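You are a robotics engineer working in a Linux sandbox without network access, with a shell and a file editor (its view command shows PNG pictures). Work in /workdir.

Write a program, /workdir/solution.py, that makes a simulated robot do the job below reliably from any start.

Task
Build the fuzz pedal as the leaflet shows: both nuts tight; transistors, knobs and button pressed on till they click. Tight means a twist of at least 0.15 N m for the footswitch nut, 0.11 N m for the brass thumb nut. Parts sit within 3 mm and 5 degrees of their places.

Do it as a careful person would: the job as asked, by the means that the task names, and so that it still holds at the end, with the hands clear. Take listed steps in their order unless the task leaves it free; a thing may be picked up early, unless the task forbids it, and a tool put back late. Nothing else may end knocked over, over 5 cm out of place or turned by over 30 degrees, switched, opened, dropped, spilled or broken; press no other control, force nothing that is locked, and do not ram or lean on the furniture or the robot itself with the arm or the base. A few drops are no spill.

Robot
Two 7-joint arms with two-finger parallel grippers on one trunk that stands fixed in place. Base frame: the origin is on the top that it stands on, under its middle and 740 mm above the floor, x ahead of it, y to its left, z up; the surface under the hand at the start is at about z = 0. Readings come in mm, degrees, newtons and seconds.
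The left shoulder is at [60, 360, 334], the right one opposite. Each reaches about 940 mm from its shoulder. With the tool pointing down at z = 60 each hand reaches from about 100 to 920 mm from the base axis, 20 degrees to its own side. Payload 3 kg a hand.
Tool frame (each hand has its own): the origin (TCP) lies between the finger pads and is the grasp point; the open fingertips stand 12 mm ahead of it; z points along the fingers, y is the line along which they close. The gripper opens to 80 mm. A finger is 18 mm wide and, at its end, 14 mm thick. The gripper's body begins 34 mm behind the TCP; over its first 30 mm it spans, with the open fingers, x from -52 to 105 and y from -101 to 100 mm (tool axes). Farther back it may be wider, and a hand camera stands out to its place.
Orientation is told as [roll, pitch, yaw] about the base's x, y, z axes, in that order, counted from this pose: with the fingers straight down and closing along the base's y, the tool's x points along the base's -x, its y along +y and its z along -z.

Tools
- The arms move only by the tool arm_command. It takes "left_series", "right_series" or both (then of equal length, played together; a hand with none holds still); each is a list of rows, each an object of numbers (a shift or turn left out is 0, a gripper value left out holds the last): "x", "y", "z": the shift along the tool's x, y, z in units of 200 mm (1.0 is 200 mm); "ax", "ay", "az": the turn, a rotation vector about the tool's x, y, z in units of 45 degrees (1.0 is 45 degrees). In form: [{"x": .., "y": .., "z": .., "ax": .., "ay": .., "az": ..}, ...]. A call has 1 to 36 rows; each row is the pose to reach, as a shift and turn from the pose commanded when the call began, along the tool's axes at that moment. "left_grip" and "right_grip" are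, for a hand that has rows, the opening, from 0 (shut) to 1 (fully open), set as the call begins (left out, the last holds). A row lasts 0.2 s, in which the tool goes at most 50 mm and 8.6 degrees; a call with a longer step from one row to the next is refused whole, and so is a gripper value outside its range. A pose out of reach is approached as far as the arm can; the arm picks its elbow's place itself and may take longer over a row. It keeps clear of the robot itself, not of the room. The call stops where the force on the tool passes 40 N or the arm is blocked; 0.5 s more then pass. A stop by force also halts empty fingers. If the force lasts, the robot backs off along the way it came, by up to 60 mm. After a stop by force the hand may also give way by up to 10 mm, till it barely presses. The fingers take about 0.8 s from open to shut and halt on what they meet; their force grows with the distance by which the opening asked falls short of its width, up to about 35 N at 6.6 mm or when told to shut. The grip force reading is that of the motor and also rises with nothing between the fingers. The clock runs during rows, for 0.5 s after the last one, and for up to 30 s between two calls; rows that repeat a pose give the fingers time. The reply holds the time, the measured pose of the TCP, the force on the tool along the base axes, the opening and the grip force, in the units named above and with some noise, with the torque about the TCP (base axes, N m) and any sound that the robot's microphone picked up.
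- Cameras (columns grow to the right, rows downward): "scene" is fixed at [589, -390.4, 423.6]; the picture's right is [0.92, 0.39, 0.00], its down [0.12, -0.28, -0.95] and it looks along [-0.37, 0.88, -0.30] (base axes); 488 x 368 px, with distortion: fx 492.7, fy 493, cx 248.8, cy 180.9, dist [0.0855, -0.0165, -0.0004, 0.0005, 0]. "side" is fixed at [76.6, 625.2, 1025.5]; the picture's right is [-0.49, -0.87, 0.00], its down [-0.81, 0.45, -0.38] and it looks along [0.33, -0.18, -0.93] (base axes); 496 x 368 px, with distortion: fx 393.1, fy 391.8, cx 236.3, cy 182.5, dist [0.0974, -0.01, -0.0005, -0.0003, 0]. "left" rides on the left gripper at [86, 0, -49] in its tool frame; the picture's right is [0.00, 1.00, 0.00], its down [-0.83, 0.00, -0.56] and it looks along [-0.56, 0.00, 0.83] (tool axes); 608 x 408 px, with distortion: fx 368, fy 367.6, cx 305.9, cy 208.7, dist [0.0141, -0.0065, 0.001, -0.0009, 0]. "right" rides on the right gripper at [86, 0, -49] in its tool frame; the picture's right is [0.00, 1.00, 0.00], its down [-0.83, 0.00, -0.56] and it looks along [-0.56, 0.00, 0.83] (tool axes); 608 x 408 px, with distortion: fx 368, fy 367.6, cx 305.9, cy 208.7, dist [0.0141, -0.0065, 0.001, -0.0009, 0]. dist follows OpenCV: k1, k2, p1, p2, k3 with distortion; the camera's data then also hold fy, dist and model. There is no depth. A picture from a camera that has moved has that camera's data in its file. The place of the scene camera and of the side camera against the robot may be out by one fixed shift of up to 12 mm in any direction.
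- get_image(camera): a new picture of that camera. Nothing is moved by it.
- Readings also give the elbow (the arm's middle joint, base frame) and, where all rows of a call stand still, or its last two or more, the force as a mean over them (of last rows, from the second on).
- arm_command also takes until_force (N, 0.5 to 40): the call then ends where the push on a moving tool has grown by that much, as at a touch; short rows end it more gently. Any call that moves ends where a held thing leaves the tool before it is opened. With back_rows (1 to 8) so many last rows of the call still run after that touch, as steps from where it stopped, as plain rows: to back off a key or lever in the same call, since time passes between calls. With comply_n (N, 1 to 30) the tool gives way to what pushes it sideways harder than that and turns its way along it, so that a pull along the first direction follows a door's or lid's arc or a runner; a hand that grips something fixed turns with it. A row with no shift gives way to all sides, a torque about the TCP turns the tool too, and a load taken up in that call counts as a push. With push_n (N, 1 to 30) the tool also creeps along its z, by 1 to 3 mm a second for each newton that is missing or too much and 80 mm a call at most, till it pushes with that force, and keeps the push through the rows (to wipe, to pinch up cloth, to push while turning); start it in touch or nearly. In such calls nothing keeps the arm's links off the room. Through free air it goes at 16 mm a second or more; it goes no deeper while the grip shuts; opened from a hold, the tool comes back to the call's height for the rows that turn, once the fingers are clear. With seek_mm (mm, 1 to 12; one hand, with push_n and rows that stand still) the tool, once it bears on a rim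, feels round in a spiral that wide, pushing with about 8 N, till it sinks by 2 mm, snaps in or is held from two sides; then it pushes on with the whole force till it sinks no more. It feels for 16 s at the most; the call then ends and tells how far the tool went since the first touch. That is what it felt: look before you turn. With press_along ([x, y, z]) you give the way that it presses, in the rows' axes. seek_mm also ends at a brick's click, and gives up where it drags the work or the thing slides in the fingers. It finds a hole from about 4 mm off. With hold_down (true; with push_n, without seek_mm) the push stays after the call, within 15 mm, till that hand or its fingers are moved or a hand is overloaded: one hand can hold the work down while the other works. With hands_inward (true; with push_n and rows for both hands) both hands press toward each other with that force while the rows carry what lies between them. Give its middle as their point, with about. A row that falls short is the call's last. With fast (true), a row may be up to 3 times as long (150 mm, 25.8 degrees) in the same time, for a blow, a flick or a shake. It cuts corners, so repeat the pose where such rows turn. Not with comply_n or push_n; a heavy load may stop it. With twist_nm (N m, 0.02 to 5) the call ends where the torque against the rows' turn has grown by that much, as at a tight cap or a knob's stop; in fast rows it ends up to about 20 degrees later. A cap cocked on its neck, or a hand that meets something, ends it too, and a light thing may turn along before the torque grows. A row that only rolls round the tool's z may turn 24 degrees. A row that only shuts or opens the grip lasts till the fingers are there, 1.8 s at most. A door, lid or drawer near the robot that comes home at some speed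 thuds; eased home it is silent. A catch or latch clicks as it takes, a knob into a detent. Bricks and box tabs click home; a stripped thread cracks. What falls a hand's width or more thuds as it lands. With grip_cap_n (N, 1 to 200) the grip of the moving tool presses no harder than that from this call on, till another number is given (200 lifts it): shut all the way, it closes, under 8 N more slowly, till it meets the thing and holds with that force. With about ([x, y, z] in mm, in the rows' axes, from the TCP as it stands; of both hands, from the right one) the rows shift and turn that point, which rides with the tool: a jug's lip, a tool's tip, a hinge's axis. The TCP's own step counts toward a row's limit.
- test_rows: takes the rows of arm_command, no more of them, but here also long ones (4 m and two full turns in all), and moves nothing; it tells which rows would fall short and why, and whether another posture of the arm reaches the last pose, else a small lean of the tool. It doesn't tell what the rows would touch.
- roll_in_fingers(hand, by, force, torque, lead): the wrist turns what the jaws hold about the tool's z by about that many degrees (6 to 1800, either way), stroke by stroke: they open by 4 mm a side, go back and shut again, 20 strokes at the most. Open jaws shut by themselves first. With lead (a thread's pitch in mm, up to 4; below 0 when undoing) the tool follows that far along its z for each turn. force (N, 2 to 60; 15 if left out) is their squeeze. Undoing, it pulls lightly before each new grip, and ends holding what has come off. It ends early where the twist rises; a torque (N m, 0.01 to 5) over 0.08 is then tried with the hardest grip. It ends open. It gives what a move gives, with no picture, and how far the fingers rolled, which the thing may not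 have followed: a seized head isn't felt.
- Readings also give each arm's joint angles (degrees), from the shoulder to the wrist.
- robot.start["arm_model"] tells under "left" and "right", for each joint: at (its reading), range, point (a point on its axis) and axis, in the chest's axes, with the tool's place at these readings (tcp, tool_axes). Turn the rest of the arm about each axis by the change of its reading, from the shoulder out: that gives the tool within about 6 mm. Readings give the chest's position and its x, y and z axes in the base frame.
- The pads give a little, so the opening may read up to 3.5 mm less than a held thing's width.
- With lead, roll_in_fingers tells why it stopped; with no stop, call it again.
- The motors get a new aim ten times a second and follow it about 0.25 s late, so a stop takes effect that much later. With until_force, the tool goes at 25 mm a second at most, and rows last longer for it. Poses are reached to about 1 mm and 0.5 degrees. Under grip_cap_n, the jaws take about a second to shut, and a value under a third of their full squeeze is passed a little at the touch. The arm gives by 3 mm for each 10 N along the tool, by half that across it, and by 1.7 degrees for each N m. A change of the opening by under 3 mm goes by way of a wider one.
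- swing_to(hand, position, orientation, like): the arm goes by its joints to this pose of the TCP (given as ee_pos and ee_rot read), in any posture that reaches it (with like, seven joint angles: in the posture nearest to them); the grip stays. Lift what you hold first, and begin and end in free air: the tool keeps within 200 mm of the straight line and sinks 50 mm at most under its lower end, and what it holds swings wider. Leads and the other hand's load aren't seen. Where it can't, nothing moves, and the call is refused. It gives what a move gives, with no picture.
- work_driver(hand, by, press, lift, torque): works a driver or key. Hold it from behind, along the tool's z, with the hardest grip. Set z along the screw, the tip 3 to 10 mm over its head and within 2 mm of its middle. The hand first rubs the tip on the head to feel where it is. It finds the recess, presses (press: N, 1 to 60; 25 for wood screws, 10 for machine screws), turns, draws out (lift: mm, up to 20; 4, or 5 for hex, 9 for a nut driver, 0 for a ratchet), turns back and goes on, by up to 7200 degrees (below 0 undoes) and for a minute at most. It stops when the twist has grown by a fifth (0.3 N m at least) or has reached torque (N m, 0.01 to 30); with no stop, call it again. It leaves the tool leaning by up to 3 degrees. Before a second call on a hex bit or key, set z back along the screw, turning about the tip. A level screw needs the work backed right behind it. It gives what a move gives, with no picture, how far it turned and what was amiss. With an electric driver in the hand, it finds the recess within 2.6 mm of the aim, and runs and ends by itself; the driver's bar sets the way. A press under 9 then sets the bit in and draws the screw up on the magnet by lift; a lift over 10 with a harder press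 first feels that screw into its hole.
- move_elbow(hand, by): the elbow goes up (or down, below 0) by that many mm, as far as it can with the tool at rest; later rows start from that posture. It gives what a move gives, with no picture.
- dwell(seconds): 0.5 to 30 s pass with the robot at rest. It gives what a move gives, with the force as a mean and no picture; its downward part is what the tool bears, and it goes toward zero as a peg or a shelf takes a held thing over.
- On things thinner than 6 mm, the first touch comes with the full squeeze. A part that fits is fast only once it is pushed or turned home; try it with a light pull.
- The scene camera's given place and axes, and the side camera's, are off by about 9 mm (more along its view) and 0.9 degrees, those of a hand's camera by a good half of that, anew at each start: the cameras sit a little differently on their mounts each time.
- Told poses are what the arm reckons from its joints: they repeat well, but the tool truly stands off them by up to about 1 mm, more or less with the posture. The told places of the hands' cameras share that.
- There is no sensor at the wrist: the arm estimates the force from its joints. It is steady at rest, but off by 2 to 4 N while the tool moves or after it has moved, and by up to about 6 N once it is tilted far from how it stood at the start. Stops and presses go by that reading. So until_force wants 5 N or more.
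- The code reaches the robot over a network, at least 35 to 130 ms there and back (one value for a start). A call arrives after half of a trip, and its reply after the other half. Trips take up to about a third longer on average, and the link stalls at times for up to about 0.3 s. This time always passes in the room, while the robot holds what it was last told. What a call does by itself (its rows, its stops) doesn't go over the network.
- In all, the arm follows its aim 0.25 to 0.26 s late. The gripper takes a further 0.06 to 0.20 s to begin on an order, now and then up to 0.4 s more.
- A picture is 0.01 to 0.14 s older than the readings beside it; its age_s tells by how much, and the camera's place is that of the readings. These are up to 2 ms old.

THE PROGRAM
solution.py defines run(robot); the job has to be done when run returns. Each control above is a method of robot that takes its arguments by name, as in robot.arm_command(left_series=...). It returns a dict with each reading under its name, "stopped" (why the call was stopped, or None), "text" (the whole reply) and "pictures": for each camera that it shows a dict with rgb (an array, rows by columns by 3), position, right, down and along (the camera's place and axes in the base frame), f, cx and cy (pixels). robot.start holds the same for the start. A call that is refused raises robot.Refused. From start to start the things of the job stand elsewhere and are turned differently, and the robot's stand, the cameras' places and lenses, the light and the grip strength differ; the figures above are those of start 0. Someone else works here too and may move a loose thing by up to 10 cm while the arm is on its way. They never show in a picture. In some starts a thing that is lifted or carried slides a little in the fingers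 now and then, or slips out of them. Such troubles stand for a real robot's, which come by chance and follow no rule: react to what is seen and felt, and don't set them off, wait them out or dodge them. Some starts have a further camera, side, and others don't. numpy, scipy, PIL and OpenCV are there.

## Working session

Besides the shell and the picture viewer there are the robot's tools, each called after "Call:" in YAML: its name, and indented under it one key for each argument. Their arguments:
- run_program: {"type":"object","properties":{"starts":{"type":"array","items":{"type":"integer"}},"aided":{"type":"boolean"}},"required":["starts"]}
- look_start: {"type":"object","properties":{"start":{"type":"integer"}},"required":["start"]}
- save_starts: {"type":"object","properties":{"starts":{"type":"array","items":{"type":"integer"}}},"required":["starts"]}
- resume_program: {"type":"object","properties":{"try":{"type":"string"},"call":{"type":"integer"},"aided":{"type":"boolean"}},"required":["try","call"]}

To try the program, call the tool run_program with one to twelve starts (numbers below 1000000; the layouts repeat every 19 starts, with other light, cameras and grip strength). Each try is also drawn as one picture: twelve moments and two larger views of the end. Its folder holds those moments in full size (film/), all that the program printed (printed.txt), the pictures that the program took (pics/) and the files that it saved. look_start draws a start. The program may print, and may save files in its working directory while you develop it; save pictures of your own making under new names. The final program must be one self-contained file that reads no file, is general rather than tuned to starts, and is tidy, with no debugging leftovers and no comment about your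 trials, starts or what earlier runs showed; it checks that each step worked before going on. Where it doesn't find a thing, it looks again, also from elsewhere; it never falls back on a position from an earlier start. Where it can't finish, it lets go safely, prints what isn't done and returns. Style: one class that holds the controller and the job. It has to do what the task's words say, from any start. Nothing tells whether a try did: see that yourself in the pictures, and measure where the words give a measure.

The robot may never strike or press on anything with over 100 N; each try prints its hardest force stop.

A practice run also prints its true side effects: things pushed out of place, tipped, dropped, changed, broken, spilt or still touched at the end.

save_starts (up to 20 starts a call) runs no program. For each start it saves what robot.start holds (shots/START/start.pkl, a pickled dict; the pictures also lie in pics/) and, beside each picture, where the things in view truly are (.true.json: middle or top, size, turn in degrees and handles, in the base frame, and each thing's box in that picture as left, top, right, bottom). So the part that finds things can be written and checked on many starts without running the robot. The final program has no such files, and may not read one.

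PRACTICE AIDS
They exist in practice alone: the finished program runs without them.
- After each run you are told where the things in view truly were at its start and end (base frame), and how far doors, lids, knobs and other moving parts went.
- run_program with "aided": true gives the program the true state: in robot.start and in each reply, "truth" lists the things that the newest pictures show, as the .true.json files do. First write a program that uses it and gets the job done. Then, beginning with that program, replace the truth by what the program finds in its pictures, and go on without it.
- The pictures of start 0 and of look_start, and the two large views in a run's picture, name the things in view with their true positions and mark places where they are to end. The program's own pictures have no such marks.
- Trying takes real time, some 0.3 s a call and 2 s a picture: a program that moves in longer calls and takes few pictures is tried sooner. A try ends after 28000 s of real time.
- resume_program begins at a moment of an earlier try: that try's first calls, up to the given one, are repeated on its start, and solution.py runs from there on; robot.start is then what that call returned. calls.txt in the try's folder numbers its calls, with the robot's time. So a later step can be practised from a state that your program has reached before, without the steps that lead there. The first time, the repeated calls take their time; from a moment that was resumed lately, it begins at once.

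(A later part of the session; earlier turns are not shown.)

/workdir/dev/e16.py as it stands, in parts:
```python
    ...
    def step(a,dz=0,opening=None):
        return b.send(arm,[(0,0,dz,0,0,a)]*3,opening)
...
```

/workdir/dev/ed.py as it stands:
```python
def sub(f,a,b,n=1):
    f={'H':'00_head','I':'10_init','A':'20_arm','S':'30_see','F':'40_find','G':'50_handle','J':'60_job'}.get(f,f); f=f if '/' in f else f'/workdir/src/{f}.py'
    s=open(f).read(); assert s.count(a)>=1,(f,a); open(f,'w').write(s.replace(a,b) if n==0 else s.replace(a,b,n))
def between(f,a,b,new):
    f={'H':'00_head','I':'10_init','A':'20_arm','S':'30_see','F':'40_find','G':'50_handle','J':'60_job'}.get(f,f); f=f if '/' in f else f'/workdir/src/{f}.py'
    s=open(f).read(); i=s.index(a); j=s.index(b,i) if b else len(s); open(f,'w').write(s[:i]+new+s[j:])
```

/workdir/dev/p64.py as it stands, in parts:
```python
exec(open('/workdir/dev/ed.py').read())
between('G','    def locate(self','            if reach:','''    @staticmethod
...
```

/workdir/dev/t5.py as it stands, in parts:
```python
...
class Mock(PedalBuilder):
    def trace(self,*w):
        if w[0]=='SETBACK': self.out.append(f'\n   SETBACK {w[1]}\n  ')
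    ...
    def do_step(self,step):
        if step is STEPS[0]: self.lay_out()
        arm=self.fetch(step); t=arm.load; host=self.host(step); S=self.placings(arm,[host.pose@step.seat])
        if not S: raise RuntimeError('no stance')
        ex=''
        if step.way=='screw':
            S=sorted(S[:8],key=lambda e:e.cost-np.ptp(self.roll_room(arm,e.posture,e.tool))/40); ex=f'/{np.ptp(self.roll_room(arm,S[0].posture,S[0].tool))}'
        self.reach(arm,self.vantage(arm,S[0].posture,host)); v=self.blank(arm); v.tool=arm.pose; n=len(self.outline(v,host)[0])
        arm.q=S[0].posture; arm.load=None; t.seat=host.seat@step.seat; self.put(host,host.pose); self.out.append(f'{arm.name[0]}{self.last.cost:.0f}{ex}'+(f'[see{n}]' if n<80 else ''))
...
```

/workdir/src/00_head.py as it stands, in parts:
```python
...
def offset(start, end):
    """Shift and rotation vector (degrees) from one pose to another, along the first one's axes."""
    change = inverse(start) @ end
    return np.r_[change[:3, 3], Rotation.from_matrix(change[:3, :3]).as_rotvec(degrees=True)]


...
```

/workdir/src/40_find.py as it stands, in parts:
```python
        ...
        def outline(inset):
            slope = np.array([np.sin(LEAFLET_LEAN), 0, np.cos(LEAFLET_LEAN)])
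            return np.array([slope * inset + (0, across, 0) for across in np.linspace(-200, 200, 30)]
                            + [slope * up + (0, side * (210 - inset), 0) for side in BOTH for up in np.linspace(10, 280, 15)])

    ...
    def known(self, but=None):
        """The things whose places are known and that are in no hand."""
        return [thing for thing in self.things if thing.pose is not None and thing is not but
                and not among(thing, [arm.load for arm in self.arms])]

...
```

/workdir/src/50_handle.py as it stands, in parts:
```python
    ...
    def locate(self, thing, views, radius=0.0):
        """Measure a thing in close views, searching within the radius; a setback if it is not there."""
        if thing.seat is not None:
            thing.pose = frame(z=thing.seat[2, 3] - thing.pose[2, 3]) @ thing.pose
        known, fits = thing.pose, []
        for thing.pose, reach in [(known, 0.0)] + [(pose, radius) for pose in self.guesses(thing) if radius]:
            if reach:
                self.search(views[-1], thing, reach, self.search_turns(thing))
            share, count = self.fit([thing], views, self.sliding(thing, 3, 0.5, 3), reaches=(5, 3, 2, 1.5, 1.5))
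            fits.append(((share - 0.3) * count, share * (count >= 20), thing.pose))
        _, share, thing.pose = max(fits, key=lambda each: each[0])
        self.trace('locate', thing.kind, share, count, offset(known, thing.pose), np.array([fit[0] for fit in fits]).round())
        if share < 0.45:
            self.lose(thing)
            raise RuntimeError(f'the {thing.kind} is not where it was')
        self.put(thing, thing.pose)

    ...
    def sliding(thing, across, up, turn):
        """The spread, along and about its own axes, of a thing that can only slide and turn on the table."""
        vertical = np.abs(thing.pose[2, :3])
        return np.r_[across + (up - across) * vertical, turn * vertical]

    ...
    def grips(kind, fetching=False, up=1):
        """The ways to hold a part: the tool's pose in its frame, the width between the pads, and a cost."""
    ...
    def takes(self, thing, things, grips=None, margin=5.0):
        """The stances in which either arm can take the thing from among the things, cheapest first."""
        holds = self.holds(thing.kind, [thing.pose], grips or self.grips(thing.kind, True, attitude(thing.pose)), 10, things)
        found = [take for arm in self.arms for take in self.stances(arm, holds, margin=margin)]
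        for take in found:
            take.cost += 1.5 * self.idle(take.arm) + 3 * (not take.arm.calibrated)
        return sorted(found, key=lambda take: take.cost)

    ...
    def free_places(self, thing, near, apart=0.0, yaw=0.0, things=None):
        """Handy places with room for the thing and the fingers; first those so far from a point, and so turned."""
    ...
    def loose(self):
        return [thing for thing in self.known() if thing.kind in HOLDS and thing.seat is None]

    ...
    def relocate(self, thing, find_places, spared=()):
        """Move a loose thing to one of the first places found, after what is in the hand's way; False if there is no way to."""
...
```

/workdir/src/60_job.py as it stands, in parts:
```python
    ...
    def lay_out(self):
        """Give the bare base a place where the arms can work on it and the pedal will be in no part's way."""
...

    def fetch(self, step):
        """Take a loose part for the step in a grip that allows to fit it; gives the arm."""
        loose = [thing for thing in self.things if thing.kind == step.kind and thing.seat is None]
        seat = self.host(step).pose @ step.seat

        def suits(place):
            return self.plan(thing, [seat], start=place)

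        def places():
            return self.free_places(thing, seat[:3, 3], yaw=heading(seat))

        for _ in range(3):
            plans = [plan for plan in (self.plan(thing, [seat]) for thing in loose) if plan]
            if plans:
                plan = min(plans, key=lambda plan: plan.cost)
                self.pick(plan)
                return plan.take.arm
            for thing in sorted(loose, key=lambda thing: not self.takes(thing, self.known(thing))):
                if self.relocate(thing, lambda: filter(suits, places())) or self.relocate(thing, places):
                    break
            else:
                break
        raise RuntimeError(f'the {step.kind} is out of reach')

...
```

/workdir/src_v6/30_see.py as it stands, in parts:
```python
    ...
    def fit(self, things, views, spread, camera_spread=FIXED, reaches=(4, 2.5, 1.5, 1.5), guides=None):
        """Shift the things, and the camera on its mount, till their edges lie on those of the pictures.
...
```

```bash
cd /workdir && cat > dev/p65.py <<'EOF'
exec(open('/workdir/dev/ed.py').read())
sub('G',"        self.trace('locate', thing.kind, share, count, offset(known, thing.pose), np.array([fit[0] for fit in fits]).round())\n        if share < 0.45:",
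"""        if len(views) > 1 and len(self.outline(views[-1], thing)[0]) >= 40:
            share, count = self.fit([thing], views[-1:], self.sliding(thing, 1.5, 0.1, 1), reaches=(6, 4, 2.5, 1.5, 1.5))
        self.trace('locate', thing.kind, share, count, offset(known, thing.pose), np.array([fit[0] for fit in fits]).round())
        if share < 0.38:""")
sub('G','"""Measure a thing in close views, searching within the radius; a setback if it is not there."""','"""Measure a thing in close views, of which the last one counts most; a setback if it is not within the radius."""')
sub('J',"    def fetch(self, step):",'''    def gather(self):
        """Bring parts out of tight corners, to which the pedal could bar the way if it turns along with a nut."""
        for thing in self.loose():
            if not self.takes(thing, self.known(thing), self.grips(thing.kind)):
                self.relocate(thing, lambda: self.free_places(thing, self.things[0].pose[:3, 3], 190))

    def fetch(self, step):''')
sub('J',"                self.lay_out()\n","                self.lay_out()\n            if step.way == 'screw':\n                self.gather()\n")
EOF
python dev/p65.py; cat dev/t5.py dev/all5.sh; time bash dev/all5.sh
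```

```text
exec(open('/workdir/dev/off.py').read())
class Mock(PedalBuilder):
    def trace(self,*w):
        if w[0]=='SETBACK': self.out.append(f'\n   SETBACK {w[1]}\n  ')
    def travel(self,arm,goal):
        o=self.other(arm); o.q=o.parked
        p=self.route(arm,goal)
        if p is None: self.out.append('NOWAY'); arm.refused.append(goal); return False
        if arm.load:
            tr=self.links(arm,np.vstack([np.linspace(a,b,12) for a,b in zip(p,p[1:])]))[:,7]
            tilt=np.degrees(np.arccos((tr@arm.load.grip)[:,2,2].min())); z=(tr@arm.load.grip)[:,2,3].max()
            if tilt>15 or z>200: self.out.append(f'(tilt{tilt:.0f} z{z:.0f})')
        arm.q=goal; arm.pose=arm.aim=self.links(arm,goal)[0,7]; return True
    def pick(self,plan):
        t,arm=plan.thing,plan.take.arm; self.put(t,plan.take.place); self.reach(arm,self.vantage(arm,plan.take.posture,t)); arm.q=plan.take.posture
        t.grip=inverse(plan.take.grip.pose); t.origin=t.pose; arm.load=t; arm.gap=t.width=plan.take.grip.width; self.last=plan
    def set_down(self,arm,places):
        s=self.placings(arm,places)
        if not s: raise RuntimeError('no placing')
        self.reach(arm,s[0].posture); t,arm.load=arm.load,None; g=self.last.take.grip.pose
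        self.out.append(f'\n   shift {t.kind} {t.pose[:2,3].round()} {heading(t.pose):.0f} -> {s[0].place[:2,3].round()} {heading(s[0].place):.0f} {arm.name} c{self.last.cost:.0f} lean {np.degrees(np.arccos(-g[2,2])):.0f} at {g[:3,3].round()}\n  '); self.put(t,s[0].place)
    def come_to(self,t,st):
        self.reach(st.arm,self.vantage(st.arm,st.posture,t)); st.arm.q=st.posture; st.arm.aim=st.tool; self.out.append(f'RAKE {t.kind} {st.arm.name} c{st.cost:.0f} {offset(np.eye(4),st.grip.pose).round()} lean {np.degrees(np.arccos(-st.tool[2,2])):.0f}')
    def move(self,*a,**k): pass
    def find_missing(self): pass
    def recover(self):
        for a in self.arms:
            if a.load: t,a.load=a.load,None; self.put(t,t.origin)
    def do_step(self,step):
        if step is STEPS[0]: self.lay_out()
        arm=self.fetch(step); t=arm.load; host=self.host(step); S=self.placings(arm,[host.pose@step.seat])
        if not S: raise RuntimeError('no stance')
        ex=''
        if step.way=='screw':
            S=sorted(S[:8],key=lambda e:e.cost-np.ptp(self.roll_room(arm,e.posture,e.tool))/40); ex=f'/{np.ptp(self.roll_room(arm,S[0].posture,S[0].tool))}'
        self.reach(arm,self.vantage(arm,S[0].posture,host)); v=self.blank(arm); v.tool=arm.pose; n=len(self.outline(v,host)[0])
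        arm.q=S[0].posture; arm.load=None; t.seat=host.seat@step.seat; self.put(host,host.pose); self.out.append(f'{arm.name[0]}{self.last.cost:.0f}{ex}'+(f'[see{n}]' if n<80 else ''))
for s in map(int,sys.argv[1:]) if sys.argv[1:] else range(19):
    b=world(s); b.__class__=Mock; b.out=[]; t0=time.time()
    for a in b.arms: a.q=a.parked
    for step in STEPS:
        if not [t for t in b.things if t.kind==step.kind and t.seat is None]: b.out.append('MISSING'); continue
        for a in b.arms: a.refused.clear()
        ATTEMPTS=2;REPEATS=2
        if b.persist(b.do_step,step):
            t=[t for t in b.things if t.kind==step.kind and t.seat is None][0]; b.out.append(f'FAILED {t.pose[:2,3]}'); t.seat=b.host(step).seat@step.seat; b.put(b.things[0],b.things[0].pose)
    print(s,*b.out,f'({time.time()-t0:.0f}s)',flush=True)
cd /workdir; export OMP_NUM_THREADS=1 OPENBLAS_NUM_THREADS=1; echo ${@:-$(seq 0 18)} | xargs -n1 -P2 sh -c 'timeout 280 python3 dev/t5.py $0 > /tmp/m_$0.txt 2>&1'; for s in ${@:-$(seq 0 18)}; do cat /tmp/m_$s.txt; done | python3 -c "
import sys,re
s=sys.stdin.read(); s=re.sub(r'\s*\n\s+',' | ',s); s=re.sub(r' +',' ',s).replace('[ ','[').replace('. ',' ').replace('.]',']'); s=re.sub(r' lean (\d+) at \[(\S+) \S+ \S+\]',r' L\1',s); s=re.sub(r'\] -?\d+ ',']',s); print(s.replace('| |','|').replace('shift ','').replace('right ','R').replace('left ','L').replace('footswitch','fs').replace('transistor','tr'))"
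0 | base [224 680]-> [170 688]Lc6 L0 | l4 | board [267 398]-> [290 598]Lc9 L40 | l5 (tilt4 z258) l5 | tr [296 226]-> [365 628]Lc6 L20 | l5 l4 l3 | fs [213 314]-> [350 613]Lc11 L40 | l4 l7 l4/280 l5/190 | knob [212 530]-> [320 643]Lc6 L40 | l3 | knob [261 510]-> [335 613]Lc5 L40 | l4 | button [171 532]-> [320 688]Lc6 L40 | l5 (48s)
1 r5 r2 r3 r3 r3 | spacer [97 52]-> [380 103]Rc7 L34 | r1 | fs [495 -82]-> [200 103]Rc3 L0 | r2 r6 r3/280 (tilt29 z218) | fs nut [494 486]-> [260 88]Lc7 L18 | r4/140 r5 | knob [204 282]-> [335 73]Rc10 L0 | r2 r2 (21s)
2 | knob [183 267]-> [350 23]Rc7 L34 | battery [438 264]-> [200 98]Rc5 L0 | r2 | board [319 403]-> [425 68]Rc5 L20 | r3 | tr [209 416]-> [380 98]Rc7 L34 | r3 | tr [496 196]-> [275 263]Rc5 L18 | r3 r2 r3 r3 | cover [459 393]-> [320 353]Rc13 L18 | r5 (tilt2 z221) l9/250 | fs nut [444 525]-> [245 83]Lc3 L0 | r4/280 r2 | knob [135 436]-> [350 98]Lc29 L58 | r3 | button [349 531]-> [245 83]Lc5 L0 | r3 (35s)
3 | button [195 306]-> [365 -2]Rc9 L34 | battery [435 274]-> [320 118]Rc3 L0 | r3 r4 r3 | tr [473 194]-> [335 298]Rc4 L18 | r3 r2 r2 r5 | cover [378 411]-> [320 358]Rc6 L18 | r6 r3/280 r2/280 | knob [248 457]-> [305 118]Rc7 L34 | r2 | knob [97 189]-> [245 118]Rc5 L18 | r2 r2 (28s)
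4 r7 r5 r3 r3 r2 | spacer [195 294]-> [395 163]Rc6 L34 | r2 r2 r8 | thumb nut [251 396]-> [395 163]Rc4 L18 | r2/280 (tilt1 z221) r3/280 r2 r2 r2 (20s)
5 r4 r3 r2 l5 l2 l3 l2 r7 r5/280 | fs nut [199 395]-> [350 43]Rc7 L34 | r3/120 r2 l6 r3 (18s)
6 l4 l2 r4 | tr [499 -97]-> [410 43]Rc5 L18 | r3 r2 r2 r2 r6 r3/230 | fs nut [98 219]-> [320 73]Rc7 L34 | r3/280 l4 l3 r3 (17s)
7 r5 r2 r3 r3 r2 r4 r2 r6 r3/130 | fs nut [89 228]-> [335 58]Rc10 L34 | r3/280 r2 | knob [175 314]-> [410 73]Rc14 L34 | r2 l6 (19s)
8 (tilt50 z132) | knob [116 245]-> [245 -17]Rc18 L34 | fs nut [141 195]-> [320 -32]Rc3 L0 | r3 r3 r2 r3 r2 r2 r5 r7 r3/280 r3/280 r2 r3 l8 (31s)
9 (tilt2 z205) | base [362 454]-> [365 43]Lc7 L0 | l3 | board [310 127]-> [410 -47]Lc4 L0 | l3 r4 r6 r2 r2 l4 r7 r2/280 | fs nut [217 359]-> [395 -62]Rc5 L18 | r2/280 r2 | knob [69 172]-> [425 -17]Rc4 L18 | r2 r2 (58s)
10 | base [188 167]-> [185 163]Rc3 L0 | r3 r4 r3 r4 r2 r2 r2 r6 | thumb nut [404 458]-> [335 148]Lc5 L0 | r4/280 r5/140 r2 | knob [494 389]-> [290 88]Lc6 L0 | r3 | button [412 377]-> [215 13]Rc3 L18 | r3 (46s)
11 r5 r2 r3 | tr [41 68]-> [320 103]Rc7 L34 | r3 r4 | spacer [164 294]-> [305 88]Rc23 L34 | r2 r4 r5 (tilt9 z224) | thumb nut [442 469]-> [305 88]Lc5 L0 | r4/280 (tilt41 z195) | fs nut [318 487]-> [380 283]Lc9 L34 | r4/280 r3 | knob [484 127]-> [335 103]Rc4 L18 | r2 | button [209 374]-> [320 283]Rc5 L18 | r2 (27s)
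12 r4 r3 r3 r3 r2 r2 r2 r6 | thumb nut [300 414]-> [395 118]Rc3 L18 | r2/280 (tilt29 z186) | fs nut [370 487]-> [275 103]Lc8 L18 | r4/280 r2 r3 | button [168 347]-> [260 103]Lc34 L55 | r3 (27s)
13 (tilt37 z263) | battery [168 268]-> [245 -2]Rc20 L18 | r3 r2 r3 r3 r3 r3 r2 r6 r3/260 r3/260 r2 l5 (tilt16 z102) | button [328 401]-> [305 268]Rc5 L18 | r2 (29s)
14 | button [496 230]-> [365 -32]Rc6 L18 | r3 | board [174 58]-> [275 28]Rc2 L0 | r3 r3 r3 r2 | spacer [142 212]-> [410 88]Rc3 L18 | r2 r3 r5 (tilt11 z226) | thumb nut [567 449]-> [410 88]Lc12 L0 | l3/260 l7/280 NOWAY | SETBACK the arm found no way | (tilt16 z225) l5 | knob [194 446]-> [395 88]Lc15 L40 | l3 r3 (39s)
15 r5 | board [185 264]-> [365 103]Rc5 L0 | r5 r3 r4 r2 r2 r3 r6 r2/280 r2/280 r2 | knob [233 418]-> [380 268]Rc5 L18 | r2 | button [384 455]-> [230 103]Lc6 L0 | r3 (34s)
16 | base [122 129]-> [170 118]Rc5 L0 | r3 r3 r3 r4 r2 r3 | fs [166 5]-> [245 163]Rc3 L0 | r3 | knob [428 351]-> [260 163]Rc3 L18 | thumb nut [421 408]-> [350 103]Lc4 L0 | RAKE cover Lc12 [30 40 46 -104 104 38] lean 40 | cover [355 403]-> [335 -32]Lc6 L20 | r7 r2/280 r3/130 r2 r2 r3 (50s)
17 | base [289 242]-> [275 188]Rc4 L0 | cover [291 356]-> [335 368]Rc3 L0 | tr [157 294]-> [215 23]Rc22 L55 | (tilt23 z102) | battery [111 216]-> [365 113]Rc9 L18 | r2 (tilt25 z172) | board [148 551]-> [395 98]Lc25 L55 | r7 r3 r3 r2 r2 | fs [410 362]-> [335 98]Rc4 L18 | r2 r6 | thumb nut [374 437]-> [365 188]Lc5 L20 | r4/280 (tilt55 z267) | fs nut [161 409]-> [335 98]Lc24 L55 | r4/280 | knob [266 539]-> [365 188]Lc8 L20 | r4 | knob [256 465]-> [350 128]Rc7 L34 | r2 l17 (76s)
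18 | base [461 733]-> [350 718]Lc4 L0 | battery [350 322]-> [350 583]Lc4 L20 | l4 | board [180 375]-> [365 613]Lc20 L55 | l4 | tr [187 265]-> [365 643]Lc11 L40 | l4 | tr [264 483]-> [365 643]Lc6 L40 | l3 l4 | spacer [268 323]-> [380 583]Lc7 L40 | l3 l5 | cover [140 627]-> [305 568]Lc7 L40 | l9 l6/270 | fs nut [282 364]-> [215 643]Lc7 L40 | l4/280 l2 l3 l3 (65s)

real	5m57.931s
user	11m21.599s
sys	0m10.072s
```

```bash
cd /workdir && grep -n "def gather" -A6 src/60_job.py | head -10 && bash dev/mk.sh dev/full.py && cp -r src src_v7
```

```text
239:    def gather(self):
240-        """Bring parts out of tight corners, to which the pedal could bar the way if it turns along with a nut."""
241-        for thing in self.loose():
242-            if not self.takes(thing, self.known(thing), self.grips(thing.kind)):
243-                self.relocate(thing, lambda: self.free_places(thing, self.things[0].pose[:3, 3], 190))
244-
245-    def fetch(self, step):
2087 solution.py
```

Call:
run_program:
  starts: [152,161,166,167,168,169,170,158,162,163,164,165]
  aided: true

```text
start 152: the program ran to its end; ended at 1651 s after 1063 calls; force stops 0; side effects: none; picture: runs/063_start152/film.png
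truly, at the start (base frame, mm): pedal base middle [224.0, 680.0, 29.0], turned -179.0 degrees; pedal battery middle [407.0, 278.0, 9.0], turned 88.0 degrees; fuzz circuit board middle [267.0, 399.0, 18.0], turned 128.0 degrees; spacer middle [439.0, 616.0, 9.0], turned 2.0 degrees; spacer middle [382.0, 512.0, 9.0], turned 148.0 degrees; footswitch middle [213.0, 314.0, 25.0], turned 126.0 degrees; pedal cover middle [398.0, 704.0, 22.0], turned -91.0 degrees; transistor middle [410.0, 457.0, 8.0], turned 12.0 degrees; pedal knob middle [211.0, 530.0, 8.0], turned 126.0 degrees; transistor middle [296.0, 226.0, 8.0], turned 54.0 degrees; pedal knob middle [261.0, 510.0, 8.0], turned -89.0 degrees; footswitch nut middle [408.0, 572.0, 5.0], turned 139.0 degrees; brass thumb nut middle [358.0, 555.0, 6.0], turned 83.0 degrees; footswitch button middle [171.0, 532.0, 6.0], turned -84.0 degrees; guitar leaflet middle [620.0, -150.0, 133.0], turned -90.0 degrees; pedal leaflet middle [610.0, 571.0, 133.0], turned -89.0 degrees
truly, at the end (base frame, mm): pedal base middle [167.0, 685.0, 29.0], turned 82.0 degrees; pedal battery middle [137.0, 690.0, 15.0], turned 82.0 degrees; fuzz circuit board middle [139.0, 689.0, 44.0], turned 82.0 degrees; spacer middle [180.0, 683.0, 37.0], turned 158.0 degrees; spacer middle [97.0, 695.0, 37.0], turned -129.0 degrees; footswitch middle [228.0, 676.0, 43.0], turned 168.0 degrees; pedal cover middle [167.0, 685.0, 28.0], turned 82.0 degrees; pedal knob middle [131.0, 705.0, 59.0], turned 81.0 degrees; transistor middle [158.0, 700.0, 36.0], turned 144.0 degrees; pedal knob middle [127.0, 676.0, 59.0], turned -51.0 degrees; footswitch nut middle [228.0, 676.0, 53.0], turned 149.0 degrees; brass thumb nut middle [98.0, 696.0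, 54.0], turned 61.0 degrees; footswitch button middle [228.0, 676.0, 67.0], turned -62.0 degrees
setbacks 2 real 1742

start 161: the program ran to its end; ended at 1397 s after 917 calls; force stops 0; side effects: none; picture: runs/063_start161/film.png
truly, at the start (base frame, mm): pedal base middle [362.0, 454.0, 29.0], turned -67.0 degrees; pedal battery middle [421.0, -17.0, 9.0], turned -100.0 degrees; fuzz circuit board middle [310.0, 127.0, 18.0], turned 178.0 degrees; spacer middle [191.0, 178.0, 9.0], turned -89.0 degrees; spacer middle [257.0, 31.0, 9.0], turned -170.0 degrees; footswitch middle [206.0, -71.0, 25.0], turned 48.0 degrees; pedal cover middle [356.0, 280.0, 22.0], turned -112.0 degrees; transistor middle [231.0, 86.0, 8.0], turned 46.0 degrees; pedal knob middle [363.0, 187.0, 8.0], turned -111.0 degrees; transistor middle [489.0, 254.0, 8.0], turned 174.0 degrees; pedal knob middle [69.0, 172.0, 8.0], turned -100.0 degrees; footswitch nut middle [217.0, 359.0, 5.0], turned 43.0 degrees; brass thumb nut middle [238.0, 218.0, 6.0], turned -170.0 degrees; footswitch button middle [415.0, 166.0, 6.0], turned 95.0 degrees; pedal leaflet middle [620.0, 240.0, 133.0], turned -89.0 degrees; switch tip middle [436.0, -135.0, 9.0], turned -90.0 degrees
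truly, at the end (base frame, mm): pedal base middle [367.0, 44.0, 29.0], turned -37.0 degrees; pedal battery middle [385.0, 68.0, 15.0], turned -37.0 degrees; fuzz circuit board middle [384.0, 66.0, 44.0], turned -38.0 degrees; spacer middle [358.0, 33.0, 37.0], turned -113.0 degrees; spacer middle [410.0, 100.0, 37.0], turned 165.0 degrees; footswitch middle [329.0, -5.0, 43.0], turned 139.0 degrees; pedal cover middle [367.0, 45.0, 28.0], turned -38.0 degrees; pedal knob middle [402.0, 66.0, 59.0], turned -133.0 degrees; pedal knob middle [379.0, 83.0, 59.0], turned -166.0 degrees; footswitch nut middle [329.0, -5.0, 53.0], turned -3.0 degrees; brass thumb nut middle [409.0, 100.0, 54.0], turned 132.0 degrees; footswitch button middle [329.0, -5.0, 67.0], turned 86.0 degrees
setbacks 5 real 1516

start 166: the program ran to its end; ended at 1216 s after 780 calls; force stops 0; side effects: none; picture: runs/063_start166/film.png
truly, at the start (base frame, mm): pedal base middle [361.0, 171.0, 29.0], turned -82.0 degrees; pedal battery middle [347.0, 40.0, 9.0], turned 92.0 degrees; fuzz circuit board middle [174.0, 58.0, 18.0], turned -149.0 degrees; spacer middle [305.0, 92.0, 9.0], turned 65.0 degrees; spacer middle [142.0, 212.0, 9.0], turned -6.0 degrees; footswitch middle [468.0, -92.0, 25.0], turned -173.0 degrees; pedal cover middle [335.0, 368.0, 22.0], turned -26.0 degrees; transistor middle [186.0, 200.0, 8.0], turned 145.0 degrees; pedal knob middle [491.0, 442.0, 8.0], turned -93.0 degrees; transistor middle [257.0, 241.0, 8.0], turned 112.0 degrees; pedal knob middle [194.0, 446.0, 8.0], turned -67.0 degrees; footswitch nut middle [457.0, 384.0, 5.0], turned -10.0 degrees; brass thumb nut middle [567.0, 449.0, 6.0], turned 129.0 degrees; footswitch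 button middle [496.0, 230.0, 6.0], turned -6.0 degrees; pedal leaflet middle [620.0, 170.0, 133.0], turned -90.0 degrees; switch tip middle [436.0, -135.0, 9.0], turned -90.0 degrees
truly, at the end (base frame, mm): pedal base middle [361.0, 171.0, 29.0], turned -82.0 degrees; pedal battery middle [347.0, 40.0, 9.0], turned 92.0 degrees; fuzz circuit board middle [174.0, 58.0, 18.0], turned -149.0 degrees; spacer middle [305.0, 92.0, 9.0], turned 65.0 degrees; spacer middle [142.0, 212.0, 9.0], turned -6.0 degrees; footswitch middle [468.0, -92.0, 25.0], turned -173.0 degrees; pedal cover middle [335.0, 368.0, 22.0], turned -26.0 degrees; transistor middle [186.0, 200.0, 8.0], turned 145.0 degrees; pedal knob middle [491.0, 442.0, 8.0], turned -93.0 degrees; transistor middle [257.0, 241.0, 8.0], turned 112.0 degrees; pedal knob middle [194.0, 446.0, 8.0], turned -67.0 degrees; footswitch nut middle [457.0, 384.0, 5.0], turned -10.0 degrees; brass thumb nut middle [567.0, 449.0, 6.0], turned 129.0 degrees; footswitch button middle [496.0, 230.0, 6.0], turned -6.0 degrees
Not done: battery, board, transistor, transistor, spacer, spacer, footswitch, cover, thumb nut, footswitch nut, knob, knob, button (the board is nowhere to be seen).
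setbacks 7 real 1021

start 167: the program ran to its end; ended at 1127 s after 746 calls; force stops 0; side effects: none; picture: runs/063_start167/film.png
truly, at the start (base frame, mm): pedal base middle [343.0, 181.0, 29.0], turned -91.0 degrees; pedal battery middle [440.0, 67.0, 9.0], turned 142.0 degrees; fuzz circuit board middle [185.0, 264.0, 18.0], turned -171.0 degrees; spacer middle [335.0, 26.0, 9.0], turned 109.0 degrees; spacer middle [178.0, 163.0, 9.0], turned -11.0 degrees; footswitch middle [151.0, 73.0, 25.0], turned -141.0 degrees; pedal cover middle [355.0, 308.0, 22.0], turned 110.0 degrees; transistor middle [368.0, -28.0, 8.0], turned 11.0 degrees; pedal knob middle [257.0, 114.0, 8.0], turned -48.0 degrees; transistor middle [285.0, -94.0, 8.0], turned -26.0 degrees; pedal knob middle [232.0, 418.0, 8.0], turned 133.0 degrees; footswitch nut middle [203.0, 58.0, 5.0], turned -150.0 degrees; brass thumb nut middle [382.0, 41.0, 6.0], turned 21.0 degrees; footswitch button middle [384.0, 455.0, 6.0], turned -177.0 degrees; pedal leaflet middle [611.0, 182.0, 133.0], turned -87.0 degrees; switch tip middle [436.0, -135.0, 9.0], turned -90.0 degrees
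truly, at the end (base frame, mm): pedal base middle [342.0, 182.0, 29.0], turned -93.0 degrees; pedal battery middle [372.0, 181.0, 15.0], turned -93.0 degrees; fuzz circuit board middle [370.0, 181.0, 44.0], turned -93.0 degrees; spacer middle [328.0, 183.0, 37.0], turned -120.0 degrees; spacer middle [412.0, 179.0, 37.0], turned -36.0 degrees; footswitch middle [280.0, 185.0, 43.0], turned 174.0 degrees; pedal cover middle [342.0, 183.0, 28.0], turned -93.0 degrees; transistor middle [353.0, 196.0, 36.0], turned 17.0 degrees; pedal knob middle [379.0, 166.0, 59.0], turned -51.0 degrees; transistor middle [351.0, 169.0, 36.0], turned -74.0 degrees; pedal knob middle [381.0, 195.0, 59.0], turned 10.0 degrees; footswitch nut middle [280.0, 185.0, 53.0], turned 115.0 degrees; brass thumb nut middle [412.0, 178.0, 54.0], turned 4.0 degrees; footswitch button middle [280.0, 185.0, 67.0], turned 149.0 degrees
setbacks 2 real 1214

start 168: the program ran to its end; ended at 2156 s after 1316 calls; force stops 0; side effects: none; picture: runs/063_start168/film.png
truly, at the start (base frame, mm): pedal base middle [122.0, 129.0, 29.0], turned -16.0 degrees; pedal battery middle [314.0, 45.0, 9.0], turned 39.0 degrees; fuzz circuit board middle [413.0, 212.0, 18.0], turned 100.0 degrees; spacer middle [472.0, -29.0, 9.0], turned -92.0 degrees; spacer middle [263.0, 157.0, 9.0], turned -15.0 degrees; footswitch middle [166.0, 5.0, 25.0], turned 95.0 degrees; pedal cover middle [359.0, 478.0, 22.0], turned -93.0 degrees; transistor middle [332.0, 175.0, 8.0], turned -128.0 degrees; pedal knob middle [428.0, 351.0, 8.0], turned -121.0 degrees; transistor middle [450.0, 145.0, 8.0], turned -111.0 degrees; pedal knob middle [402.0, 150.0, 8.0], turned 79.0 degrees; footswitch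 nut middle [450.0, 105.0, 5.0], turned -176.0 degrees; brass thumb nut middle [421.0, 408.0, 6.0], turned -64.0 degrees; footswitch button middle [277.0, 320.0, 6.0], turned 139.0 degrees; pedal leaflet middle [613.0, 52.0, 133.0], turned -90.0 degrees; switch tip middle [436.0, -135.0, 9.0], turned -90.0 degrees
truly, at the end (base frame, mm): pedal base middle [285.0, 53.0, 29.0], turned -110.0 degrees; pedal battery middle [313.0, 43.0, 15.0], turned -110.0 degrees; fuzz circuit board middle [310.0, 43.0, 44.0], turned -110.0 degrees; spacer middle [350.0, 28.0, 37.0], turned -145.0 degrees; footswitch middle [226.0, 75.0, 43.0], turned -24.0 degrees; pedal cover middle [285.0, 52.0, 28.0], turned -110.0 degrees; pedal knob middle [315.0, 25.0, 59.0], turned 110.0 degrees; pedal knob middle [325.0, 52.0, 59.0], turned 28.0 degrees; footswitch nut middle [226.0, 75.0, 53.0], turned 105.0 degrees; brass thumb nut middle [350.0, 28.0, 54.0], turned 174.0 degrees; footswitch button middle [226.0, 75.0, 67.0], turned 133.0 degrees
setbacks 8 real 2106

start 169: the program ran to its end; ended at 875 s after 552 calls; force stops 0; side effects: none; picture: runs/063_start169/film.png
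truly, at the start (base frame, mm): pedal base middle [289.0, 242.0, 29.0], turned -81.0 degrees; pedal battery middle [111.0, 216.0, 9.0], turned 78.0 degrees; fuzz circuit board middle [148.0, 551.0, 18.0], turned 126.0 degrees; spacer middle [411.0, 251.0, 9.0], turned -13.0 degrees; spacer middle [318.0, 68.0, 9.0], turned 79.0 degrees; footswitch middle [410.0, 362.0, 25.0], turned -51.0 degrees; pedal cover middle [291.0, 356.0, 22.0], turned -85.0 degrees; transistor middle [157.0, 294.0, 8.0], turned 40.0 degrees; pedal knob middle [266.0, 539.0, 8.0], turned -6.0 degrees; transistor middle [156.0, 117.0, 8.0], turned 58.0 degrees; pedal knob middle [255.0, 465.0, 8.0], turned -123.0 degrees; footswitch nut middle [161.0, 409.0, 5.0], turned -66.0 degrees; brass thumb nut middle [374.0, 437.0, 6.0], turned -14.0 degrees; footswitch button middle [435.0, 434.0, 6.0], turned 46.0 degrees; pedal leaflet middle [570.0, 270.0, 133.0], turned -90.0 degrees; control knob middle [316.0, -35.0, 8.0], turned -90.0 degrees
truly, at the end (base frame, mm): pedal base middle [289.0, 242.0, 29.0], turned -81.0 degrees; pedal battery middle [111.0, 216.0, 9.0], turned 78.0 degrees; fuzz circuit board middle [148.0, 551.0, 18.0], turned 126.0 degrees; spacer middle [411.0, 251.0, 9.0], turned -13.0 degrees; spacer middle [318.0, 68.0, 9.0], turned 79.0 degrees; footswitch middle [410.0, 362.0, 25.0], turned -51.0 degrees; pedal cover middle [291.0, 356.0, 22.0], turned -85.0 degrees; transistor middle [157.0, 294.0, 8.0], turned 40.0 degrees; pedal knob middle [266.0, 539.0, 8.0], turned -6.0 degrees; transistor middle [156.0, 117.0, 8.0], turned 58.0 degrees; pedal knob middle [255.0, 465.0, 8.0], turned -123.0 degrees; footswitch nut middle [161.0, 409.0, 5.0], turned -66.0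 degrees; brass thumb nut middle [374.0, 437.0, 6.0], turned -14.0 degrees; footswitch button middle [435.0, 434.0, 6.0], turned 46.0 degrees
Not done: battery, board, transistor, transistor, spacer, spacer, footswitch, cover, thumb nut, footswitch nut, knob, knob, button (the board is nowhere to be seen).
setbacks 7 real 838

start 170: the program ran to its end; ended at 1438 s after 928 calls; force stops 1, the hardest at 40 N; side effects: none; picture: runs/063_start170/film.png
truly, at the start (base frame, mm): pedal base middle [461.0, 733.0, 29.0], turned -90.0 degrees; pedal battery middle [350.0, 322.0, 9.0], turned -87.0 degrees; fuzz circuit board middle [180.0, 375.0, 18.0], turned 10.0 degrees; spacer middle [406.0, 445.0, 9.0], turned 84.0 degrees; spacer middle [268.0, 323.0, 9.0], turned 164.0 degrees; footswitch middle [445.0, 285.0, 25.0], turned 99.0 degrees; pedal cover middle [140.0, 627.0, 22.0], turned -78.0 degrees; pedal knob middle [410.0, 367.0, 8.0], turned 91.0 degrees; pedal knob middle [442.0, 459.0, 8.0], turned 161.0 degrees; footswitch nut middle [282.0, 364.0, 5.0], turned -138.0 degrees; brass thumb nut middle [360.0, 420.0, 6.0], turned 140.0 degrees; footswitch button middle [388.0, 490.0, 6.0], turned 145.0 degrees; guitar leaflet middle [620.0, -150.0, 133.0], turned -90.0 degrees; pedal leaflet middle [620.0, 470.0, 133.0], turned -90.0 degrees; guitar bridge middle [416.0, -390.0, 8.0], turned -86.0 degrees; tailpiece middle [421.0, -455.0, 7.0], turned -93.0 degrees
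truly, at the end (base frame, mm): pedal base middle [353.0, 717.0, 29.0], turned -92.0 degrees; pedal battery middle [383.0, 716.0, 15.0], turned -92.0 degrees; fuzz circuit board middle [382.0, 716.0, 44.0], turned -92.0 degrees; spacer middle [424.0, 715.0, 37.0], turned 37.0 degrees; footswitch middle [292.0, 719.0, 43.0], turned 175.0 degrees; pedal cover middle [354.0, 717.0, 28.0], turned -91.0 degrees; pedal knob middle [392.0, 702.0, 59.0], turned 36.0 degrees; pedal knob middle [393.0, 731.0, 59.0], turned -95.0 degrees; footswitch nut middle [292.0, 719.0, 53.0], turned -32.0 degrees; brass thumb nut middle [423.0, 715.0, 54.0], turned -110.0 degrees; footswitch button middle [292.0, 719.0, 67.0], turned 170.0 degrees
setbacks 5 real 1519

start 158: the program ran to its end; ended at 1148 s after 791 calls; force stops 0; side effects: none; picture: runs/063_start158/film.png
truly, at the start (base frame, mm): pedal base middle [377.0, 162.0, 29.0], turned -90.0 degrees; pedal battery middle [207.0, -59.0, 9.0], turned -83.0 degrees; fuzz circuit board middle [349.0, 15.0, 18.0], turned -91.0 degrees; spacer middle [463.0, -8.0, 9.0], turned -123.0 degrees; spacer middle [249.0, 10.0, 9.0], turned -49.0 degrees; footswitch middle [253.0, 59.0, 25.0], turned -68.0 degrees; pedal cover middle [317.0, 328.0, 22.0], turned -92.0 degrees; transistor middle [242.0, 116.0, 8.0], turned 132.0 degrees; pedal knob middle [404.0, 414.0, 8.0], turned 87.0 degrees; transistor middle [499.0, -97.0, 8.0], turned -101.0 degrees; pedal knob middle [448.0, 445.0, 8.0], turned 88.0 degrees; footswitch nut middle [98.0, 218.0, 5.0], turned 169.0 degrees; brass thumb nut middle [398.0, 258.0, 6.0], turned -34.0 degrees; footswitch button middle [243.0, 243.0, 6.0], turned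 167.0 degrees; pedal leaflet middle [609.0, 150.0, 133.0], turned -86.0 degrees; switch tip middle [436.0, -135.0, 9.0], turned -90.0 degrees
truly, at the end (base frame, mm): pedal base middle [381.0, 162.0, 29.0], turned -91.0 degrees; pedal battery middle [411.0, 161.0, 15.0], turned -92.0 degrees; fuzz circuit board middle [409.0, 162.0, 44.0], turned -92.0 degrees; spacer middle [367.0, 163.0, 37.0], turned -133.0 degrees; spacer middle [451.0, 160.0, 37.0], turned -95.0 degrees; footswitch middle [319.0, 164.0, 43.0], turned 86.0 degrees; pedal cover middle [382.0, 163.0, 28.0], turned -92.0 degrees; transistor middle [392.0, 176.0, 36.0], turned 100.0 degrees; pedal knob middle [419.0, 147.0, 59.0], turned 100.0 degrees; transistor middle [391.0, 149.0, 36.0], turned -28.0 degrees; pedal knob middle [420.0, 176.0, 59.0], turned -35.0 degrees; footswitch nut middle [319.0, 164.0, 53.0], turned 178.0 degrees; brass thumb nut middle [451.0, 161.0, 54.0], turned 78.0 degrees; footswitch button middle [319.0, 164.0, 67.0], turned 149.0 degrees
setbacks 4 real 1263

start 162: the program ran to its end; ended at 1424 s after 936 calls; force stops 0; side effects: none; picture: runs/063_start162/film.png
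truly, at the start (base frame, mm): pedal base middle [188.0, 167.0, 29.0], turned -115.0 degrees; pedal battery middle [302.0, -40.0, 9.0], turned 118.0 degrees; fuzz circuit board middle [443.0, 4.0, 18.0], turned -50.0 degrees; spacer middle [384.0, -87.0, 9.0], turned 98.0 degrees; spacer middle [360.0, 144.0, 9.0], turned -111.0 degrees; footswitch middle [421.0, 108.0, 25.0], turned 137.0 degrees; pedal cover middle [417.0, 287.0, 22.0], turned 112.0 degrees; transistor middle [430.0, 161.0, 8.0], turned -14.0 degrees; pedal knob middle [232.0, 42.0, 8.0], turned 179.0 degrees; transistor middle [196.0, -50.0, 8.0], turned 60.0 degrees; pedal knob middle [494.0, 390.0, 8.0], turned 158.0 degrees; footswitch nut middle [234.0, 340.0, 5.0], turned 99.0 degrees; brass thumb nut middle [404.0, 458.0, 6.0], turned -108.0 degrees; footswitch button middle [412.0, 377.0, 6.0], turned 58.0 degrees; pedal leaflet middle [623.0, 183.0, 133.0], turned -90.0 degrees; switch tip middle [436.0, -135.0, 9.0], turned -90.0 degrees
truly, at the end (base frame, mm): pedal base middle [182.0, 163.0, 29.0], turned -87.0 degrees; pedal battery middle [212.0, 165.0, 15.0], turned -87.0 degrees; fuzz circuit board middle [209.0, 164.0, 44.0], turned -88.0 degrees; spacer middle [252.0, 166.0, 37.0], turned 167.0 degrees; spacer middle [168.0, 162.0, 37.0], turned -50.0 degrees; footswitch middle [120.0, 160.0, 43.0], turned 91.0 degrees; pedal cover middle [182.0, 164.0, 28.0], turned -88.0 degrees; transistor middle [191.0, 177.0, 36.0], turned 78.0 degrees; pedal knob middle [219.0, 179.0, 59.0], turned -178.0 degrees; transistor middle [193.0, 150.0, 36.0], turned 123.0 degrees; pedal knob middle [221.0, 150.0, 59.0], turned -49.0 degrees; footswitch nut middle [120.0, 160.0, 53.0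], turned 15.0 degrees; brass thumb nut middle [252.0, 167.0, 54.0], turned 97.0 degrees; footswitch button middle [120.0, 160.0, 67.0], turned 150.0 degrees
setbacks 1 real 1546

start 163: the program ran to its end; ended at 1431 s after 964 calls; force stops 0; side effects: none; picture: runs/063_start163/film.png
truly, at the start (base frame, mm): pedal base middle [321.0, 184.0, 29.0], turned 97.0 degrees; pedal battery middle [421.0, 23.0, 9.0], turned -12.0 degrees; fuzz circuit board middle [291.0, 3.0, 18.0], turned -88.0 degrees; spacer middle [235.0, -96.0, 9.0], turned 41.0 degrees; spacer middle [164.0, 294.0, 9.0], turned 160.0 degrees; footswitch middle [467.0, 87.0, 25.0], turned 3.0 degrees; pedal cover middle [357.0, 362.0, 22.0], turned -21.0 degrees; transistor middle [41.0, 68.0, 8.0], turned 1.0 degrees; pedal knob middle [240.0, 258.0, 8.0], turned -5.0 degrees; transistor middle [190.0, 9.0, 8.0], turned 19.0 degrees; pedal knob middle [484.0, 127.0, 8.0], turned -48.0 degrees; footswitch nut middle [318.0, 487.0, 5.0], turned -89.0 degrees; brass thumb nut middle [441.0, 469.0, 6.0], turned -27.0 degrees; footswitch button middle [209.0, 374.0, 6.0], turned -99.0 degrees; pedal leaflet middle [612.0, 170.0, 133.0], turned -90.0 degrees; switch tip middle [436.0, -135.0, 9.0], turned -90.0 degrees
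truly, at the end (base frame, mm): pedal base middle [322.0, 184.0, 29.0], turned 96.0 degrees; pedal battery middle [291.0, 181.0, 15.0], turned 96.0 degrees; fuzz circuit board middle [294.0, 181.0, 44.0], turned 96.0 degrees; spacer middle [335.0, 185.0, 37.0], turned 138.0 degrees; spacer middle [251.0, 176.0, 37.0], turned 83.0 degrees; footswitch middle [383.0, 191.0, 43.0], turned -177.0 degrees; pedal cover middle [322.0, 185.0, 28.0], turned 96.0 degrees; pedal knob middle [285.0, 166.0, 59.0], turned -58.0 degrees; transistor middle [313.0, 170.0, 36.0], turned 10.0 degrees; pedal knob middle [282.0, 194.0, 59.0], turned 175.0 degrees; footswitch nut middle [383.0, 191.0, 53.0], turned -175.0 degrees; brass thumb nut middle [252.0, 176.0, 54.0], turned -26.0 degrees; footswitch button middle [383.0, 191.0, 67.0], turned -138.0 degrees
setbacks 1 real 1457

start 164: the program ran to its end; ended at 1081 s after 702 calls; force stops 0; side effects: none; picture: runs/063_start164/film.png
truly, at the start (base frame, mm): pedal base middle [321.0, 201.0, 29.0], turned -84.0 degrees; pedal battery middle [326.0, 108.0, 9.0], turned 152.0 degrees; fuzz circuit board middle [179.0, -20.0, 18.0], turned -105.0 degrees; spacer middle [294.0, 14.0, 9.0], turned -12.0 degrees; spacer middle [401.0, 100.0, 9.0], turned -101.0 degrees; footswitch middle [138.0, 162.0, 25.0], turned -149.0 degrees; pedal cover middle [378.0, 338.0, 22.0], turned -101.0 degrees; transistor middle [454.0, 96.0, 8.0], turned 84.0 degrees; pedal knob middle [226.0, 61.0, 8.0], turned -114.0 degrees; transistor middle [303.0, -33.0, 8.0], turned -130.0 degrees; pedal knob middle [454.0, 151.0, 8.0], turned -112.0 degrees; footswitch nut middle [370.0, 487.0, 5.0], turned 170.0 degrees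; brass thumb nut middle [300.0, 414.0, 6.0], turned -75.0 degrees; footswitch button middle [168.0, 347.0, 6.0], turned -76.0 degrees; pedal leaflet middle [608.0, 166.0, 133.0], turned -93.0 degrees; switch tip middle [436.0, -135.0, 9.0], turned -90.0 degrees
truly, at the end (base frame, mm): pedal base middle [322.0, 204.0, 29.0], turned -86.0 degrees; pedal battery middle [351.0, 206.0, 15.0], turned -86.0 degrees; fuzz circuit board middle [349.0, 206.0, 44.0], turned -86.0 degrees; spacer middle [391.0, 209.0, 37.0], turned -7.0 degrees; spacer middle [307.0, 203.0, 37.0], turned -68.0 degrees; footswitch middle [259.0, 200.0, 43.0], turned -177.0 degrees; pedal cover middle [322.0, 205.0, 28.0], turned -86.0 degrees; transistor middle [332.0, 191.0, 36.0], turned 120.0 degrees; pedal knob middle [226.0, 61.0, 8.0], turned -114.0 degrees; transistor middle [330.0, 218.0, 36.0], turned -91.0 degrees; pedal knob middle [454.0, 151.0, 8.0], turned -112.0 degrees; footswitch nut middle [370.0, 487.0, 5.0], turned 170.0 degrees; brass thumb nut middle [391.0, 209.0, 54.0], turned -63.0 degrees; footswitch button middle [276.0, 21.0, 6.0], turned -135.0 degrees
Not done: footswitch nut, knob, knob, button (the footswitch nut is not where it was).
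setbacks 8 real 1111

start 165: the program ran to its end; ended at 1201 s after 796 calls; force stops 0; side effects: none; picture: runs/063_start165/film.png
truly, at the start (base frame, mm): pedal base middle [310.0, 176.0, 29.0], turned -92.0 degrees; pedal battery middle [168.0, 268.0, 9.0], turned 6.0 degrees; fuzz circuit board middle [337.0, 41.0, 18.0], turned 32.0 degrees; spacer middle [315.0, -88.0, 9.0], turned -52.0 degrees; spacer middle [483.0, 30.0, 9.0], turned 69.0 degrees; footswitch middle [334.0, -45.0, 25.0], turned -41.0 degrees; pedal cover middle [298.0, 329.0, 22.0], turned -89.0 degrees; transistor middle [211.0, 69.0, 8.0], turned -4.0 degrees; pedal knob middle [444.0, 394.0, 8.0], turned -91.0 degrees; transistor middle [235.0, 102.0, 8.0], turned 126.0 degrees; pedal knob middle [440.0, 92.0, 8.0], turned -47.0 degrees; footswitch nut middle [272.0, 258.0, 5.0], turned -106.0 degrees; brass thumb nut middle [372.0, 263.0, 6.0], turned -78.0 degrees; footswitch button middle [328.0, 401.0, 6.0], turned 86.0 degrees; pedal leaflet middle [620.0, 170.0, 133.0], turned -90.0 degrees; switch tip middle [436.0, -135.0, 9.0], turned -90.0 degrees
truly, at the end (base frame, mm): pedal base middle [309.0, 177.0, 29.0], turned -94.0 degrees; pedal battery middle [339.0, 176.0, 15.0], turned -94.0 degrees; fuzz circuit board middle [337.0, 175.0, 44.0], turned -94.0 degrees; spacer middle [295.0, 178.0, 37.0], turned -117.0 degrees; spacer middle [379.0, 172.0, 37.0], turned 92.0 degrees; footswitch middle [247.0, 182.0, 43.0], turned -7.0 degrees; pedal cover middle [309.0, 177.0, 28.0], turned -94.0 degrees; transistor middle [318.0, 163.0, 36.0], turned -23.0 degrees; pedal knob middle [346.0, 160.0, 59.0], turned -50.0 degrees; transistor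 middle [320.0, 190.0, 36.0], turned 111.0 degrees; pedal knob middle [348.0, 189.0, 59.0], turned 69.0 degrees; footswitch nut middle [247.0, 182.0, 53.0], turned 115.0 degrees; brass thumb nut middle [379.0, 173.0, 54.0], turned 145.0 degrees; footswitch button middle [247.0, 182.0, 67.0], turned 98.0 degrees
setbacks 0 real 1297
```

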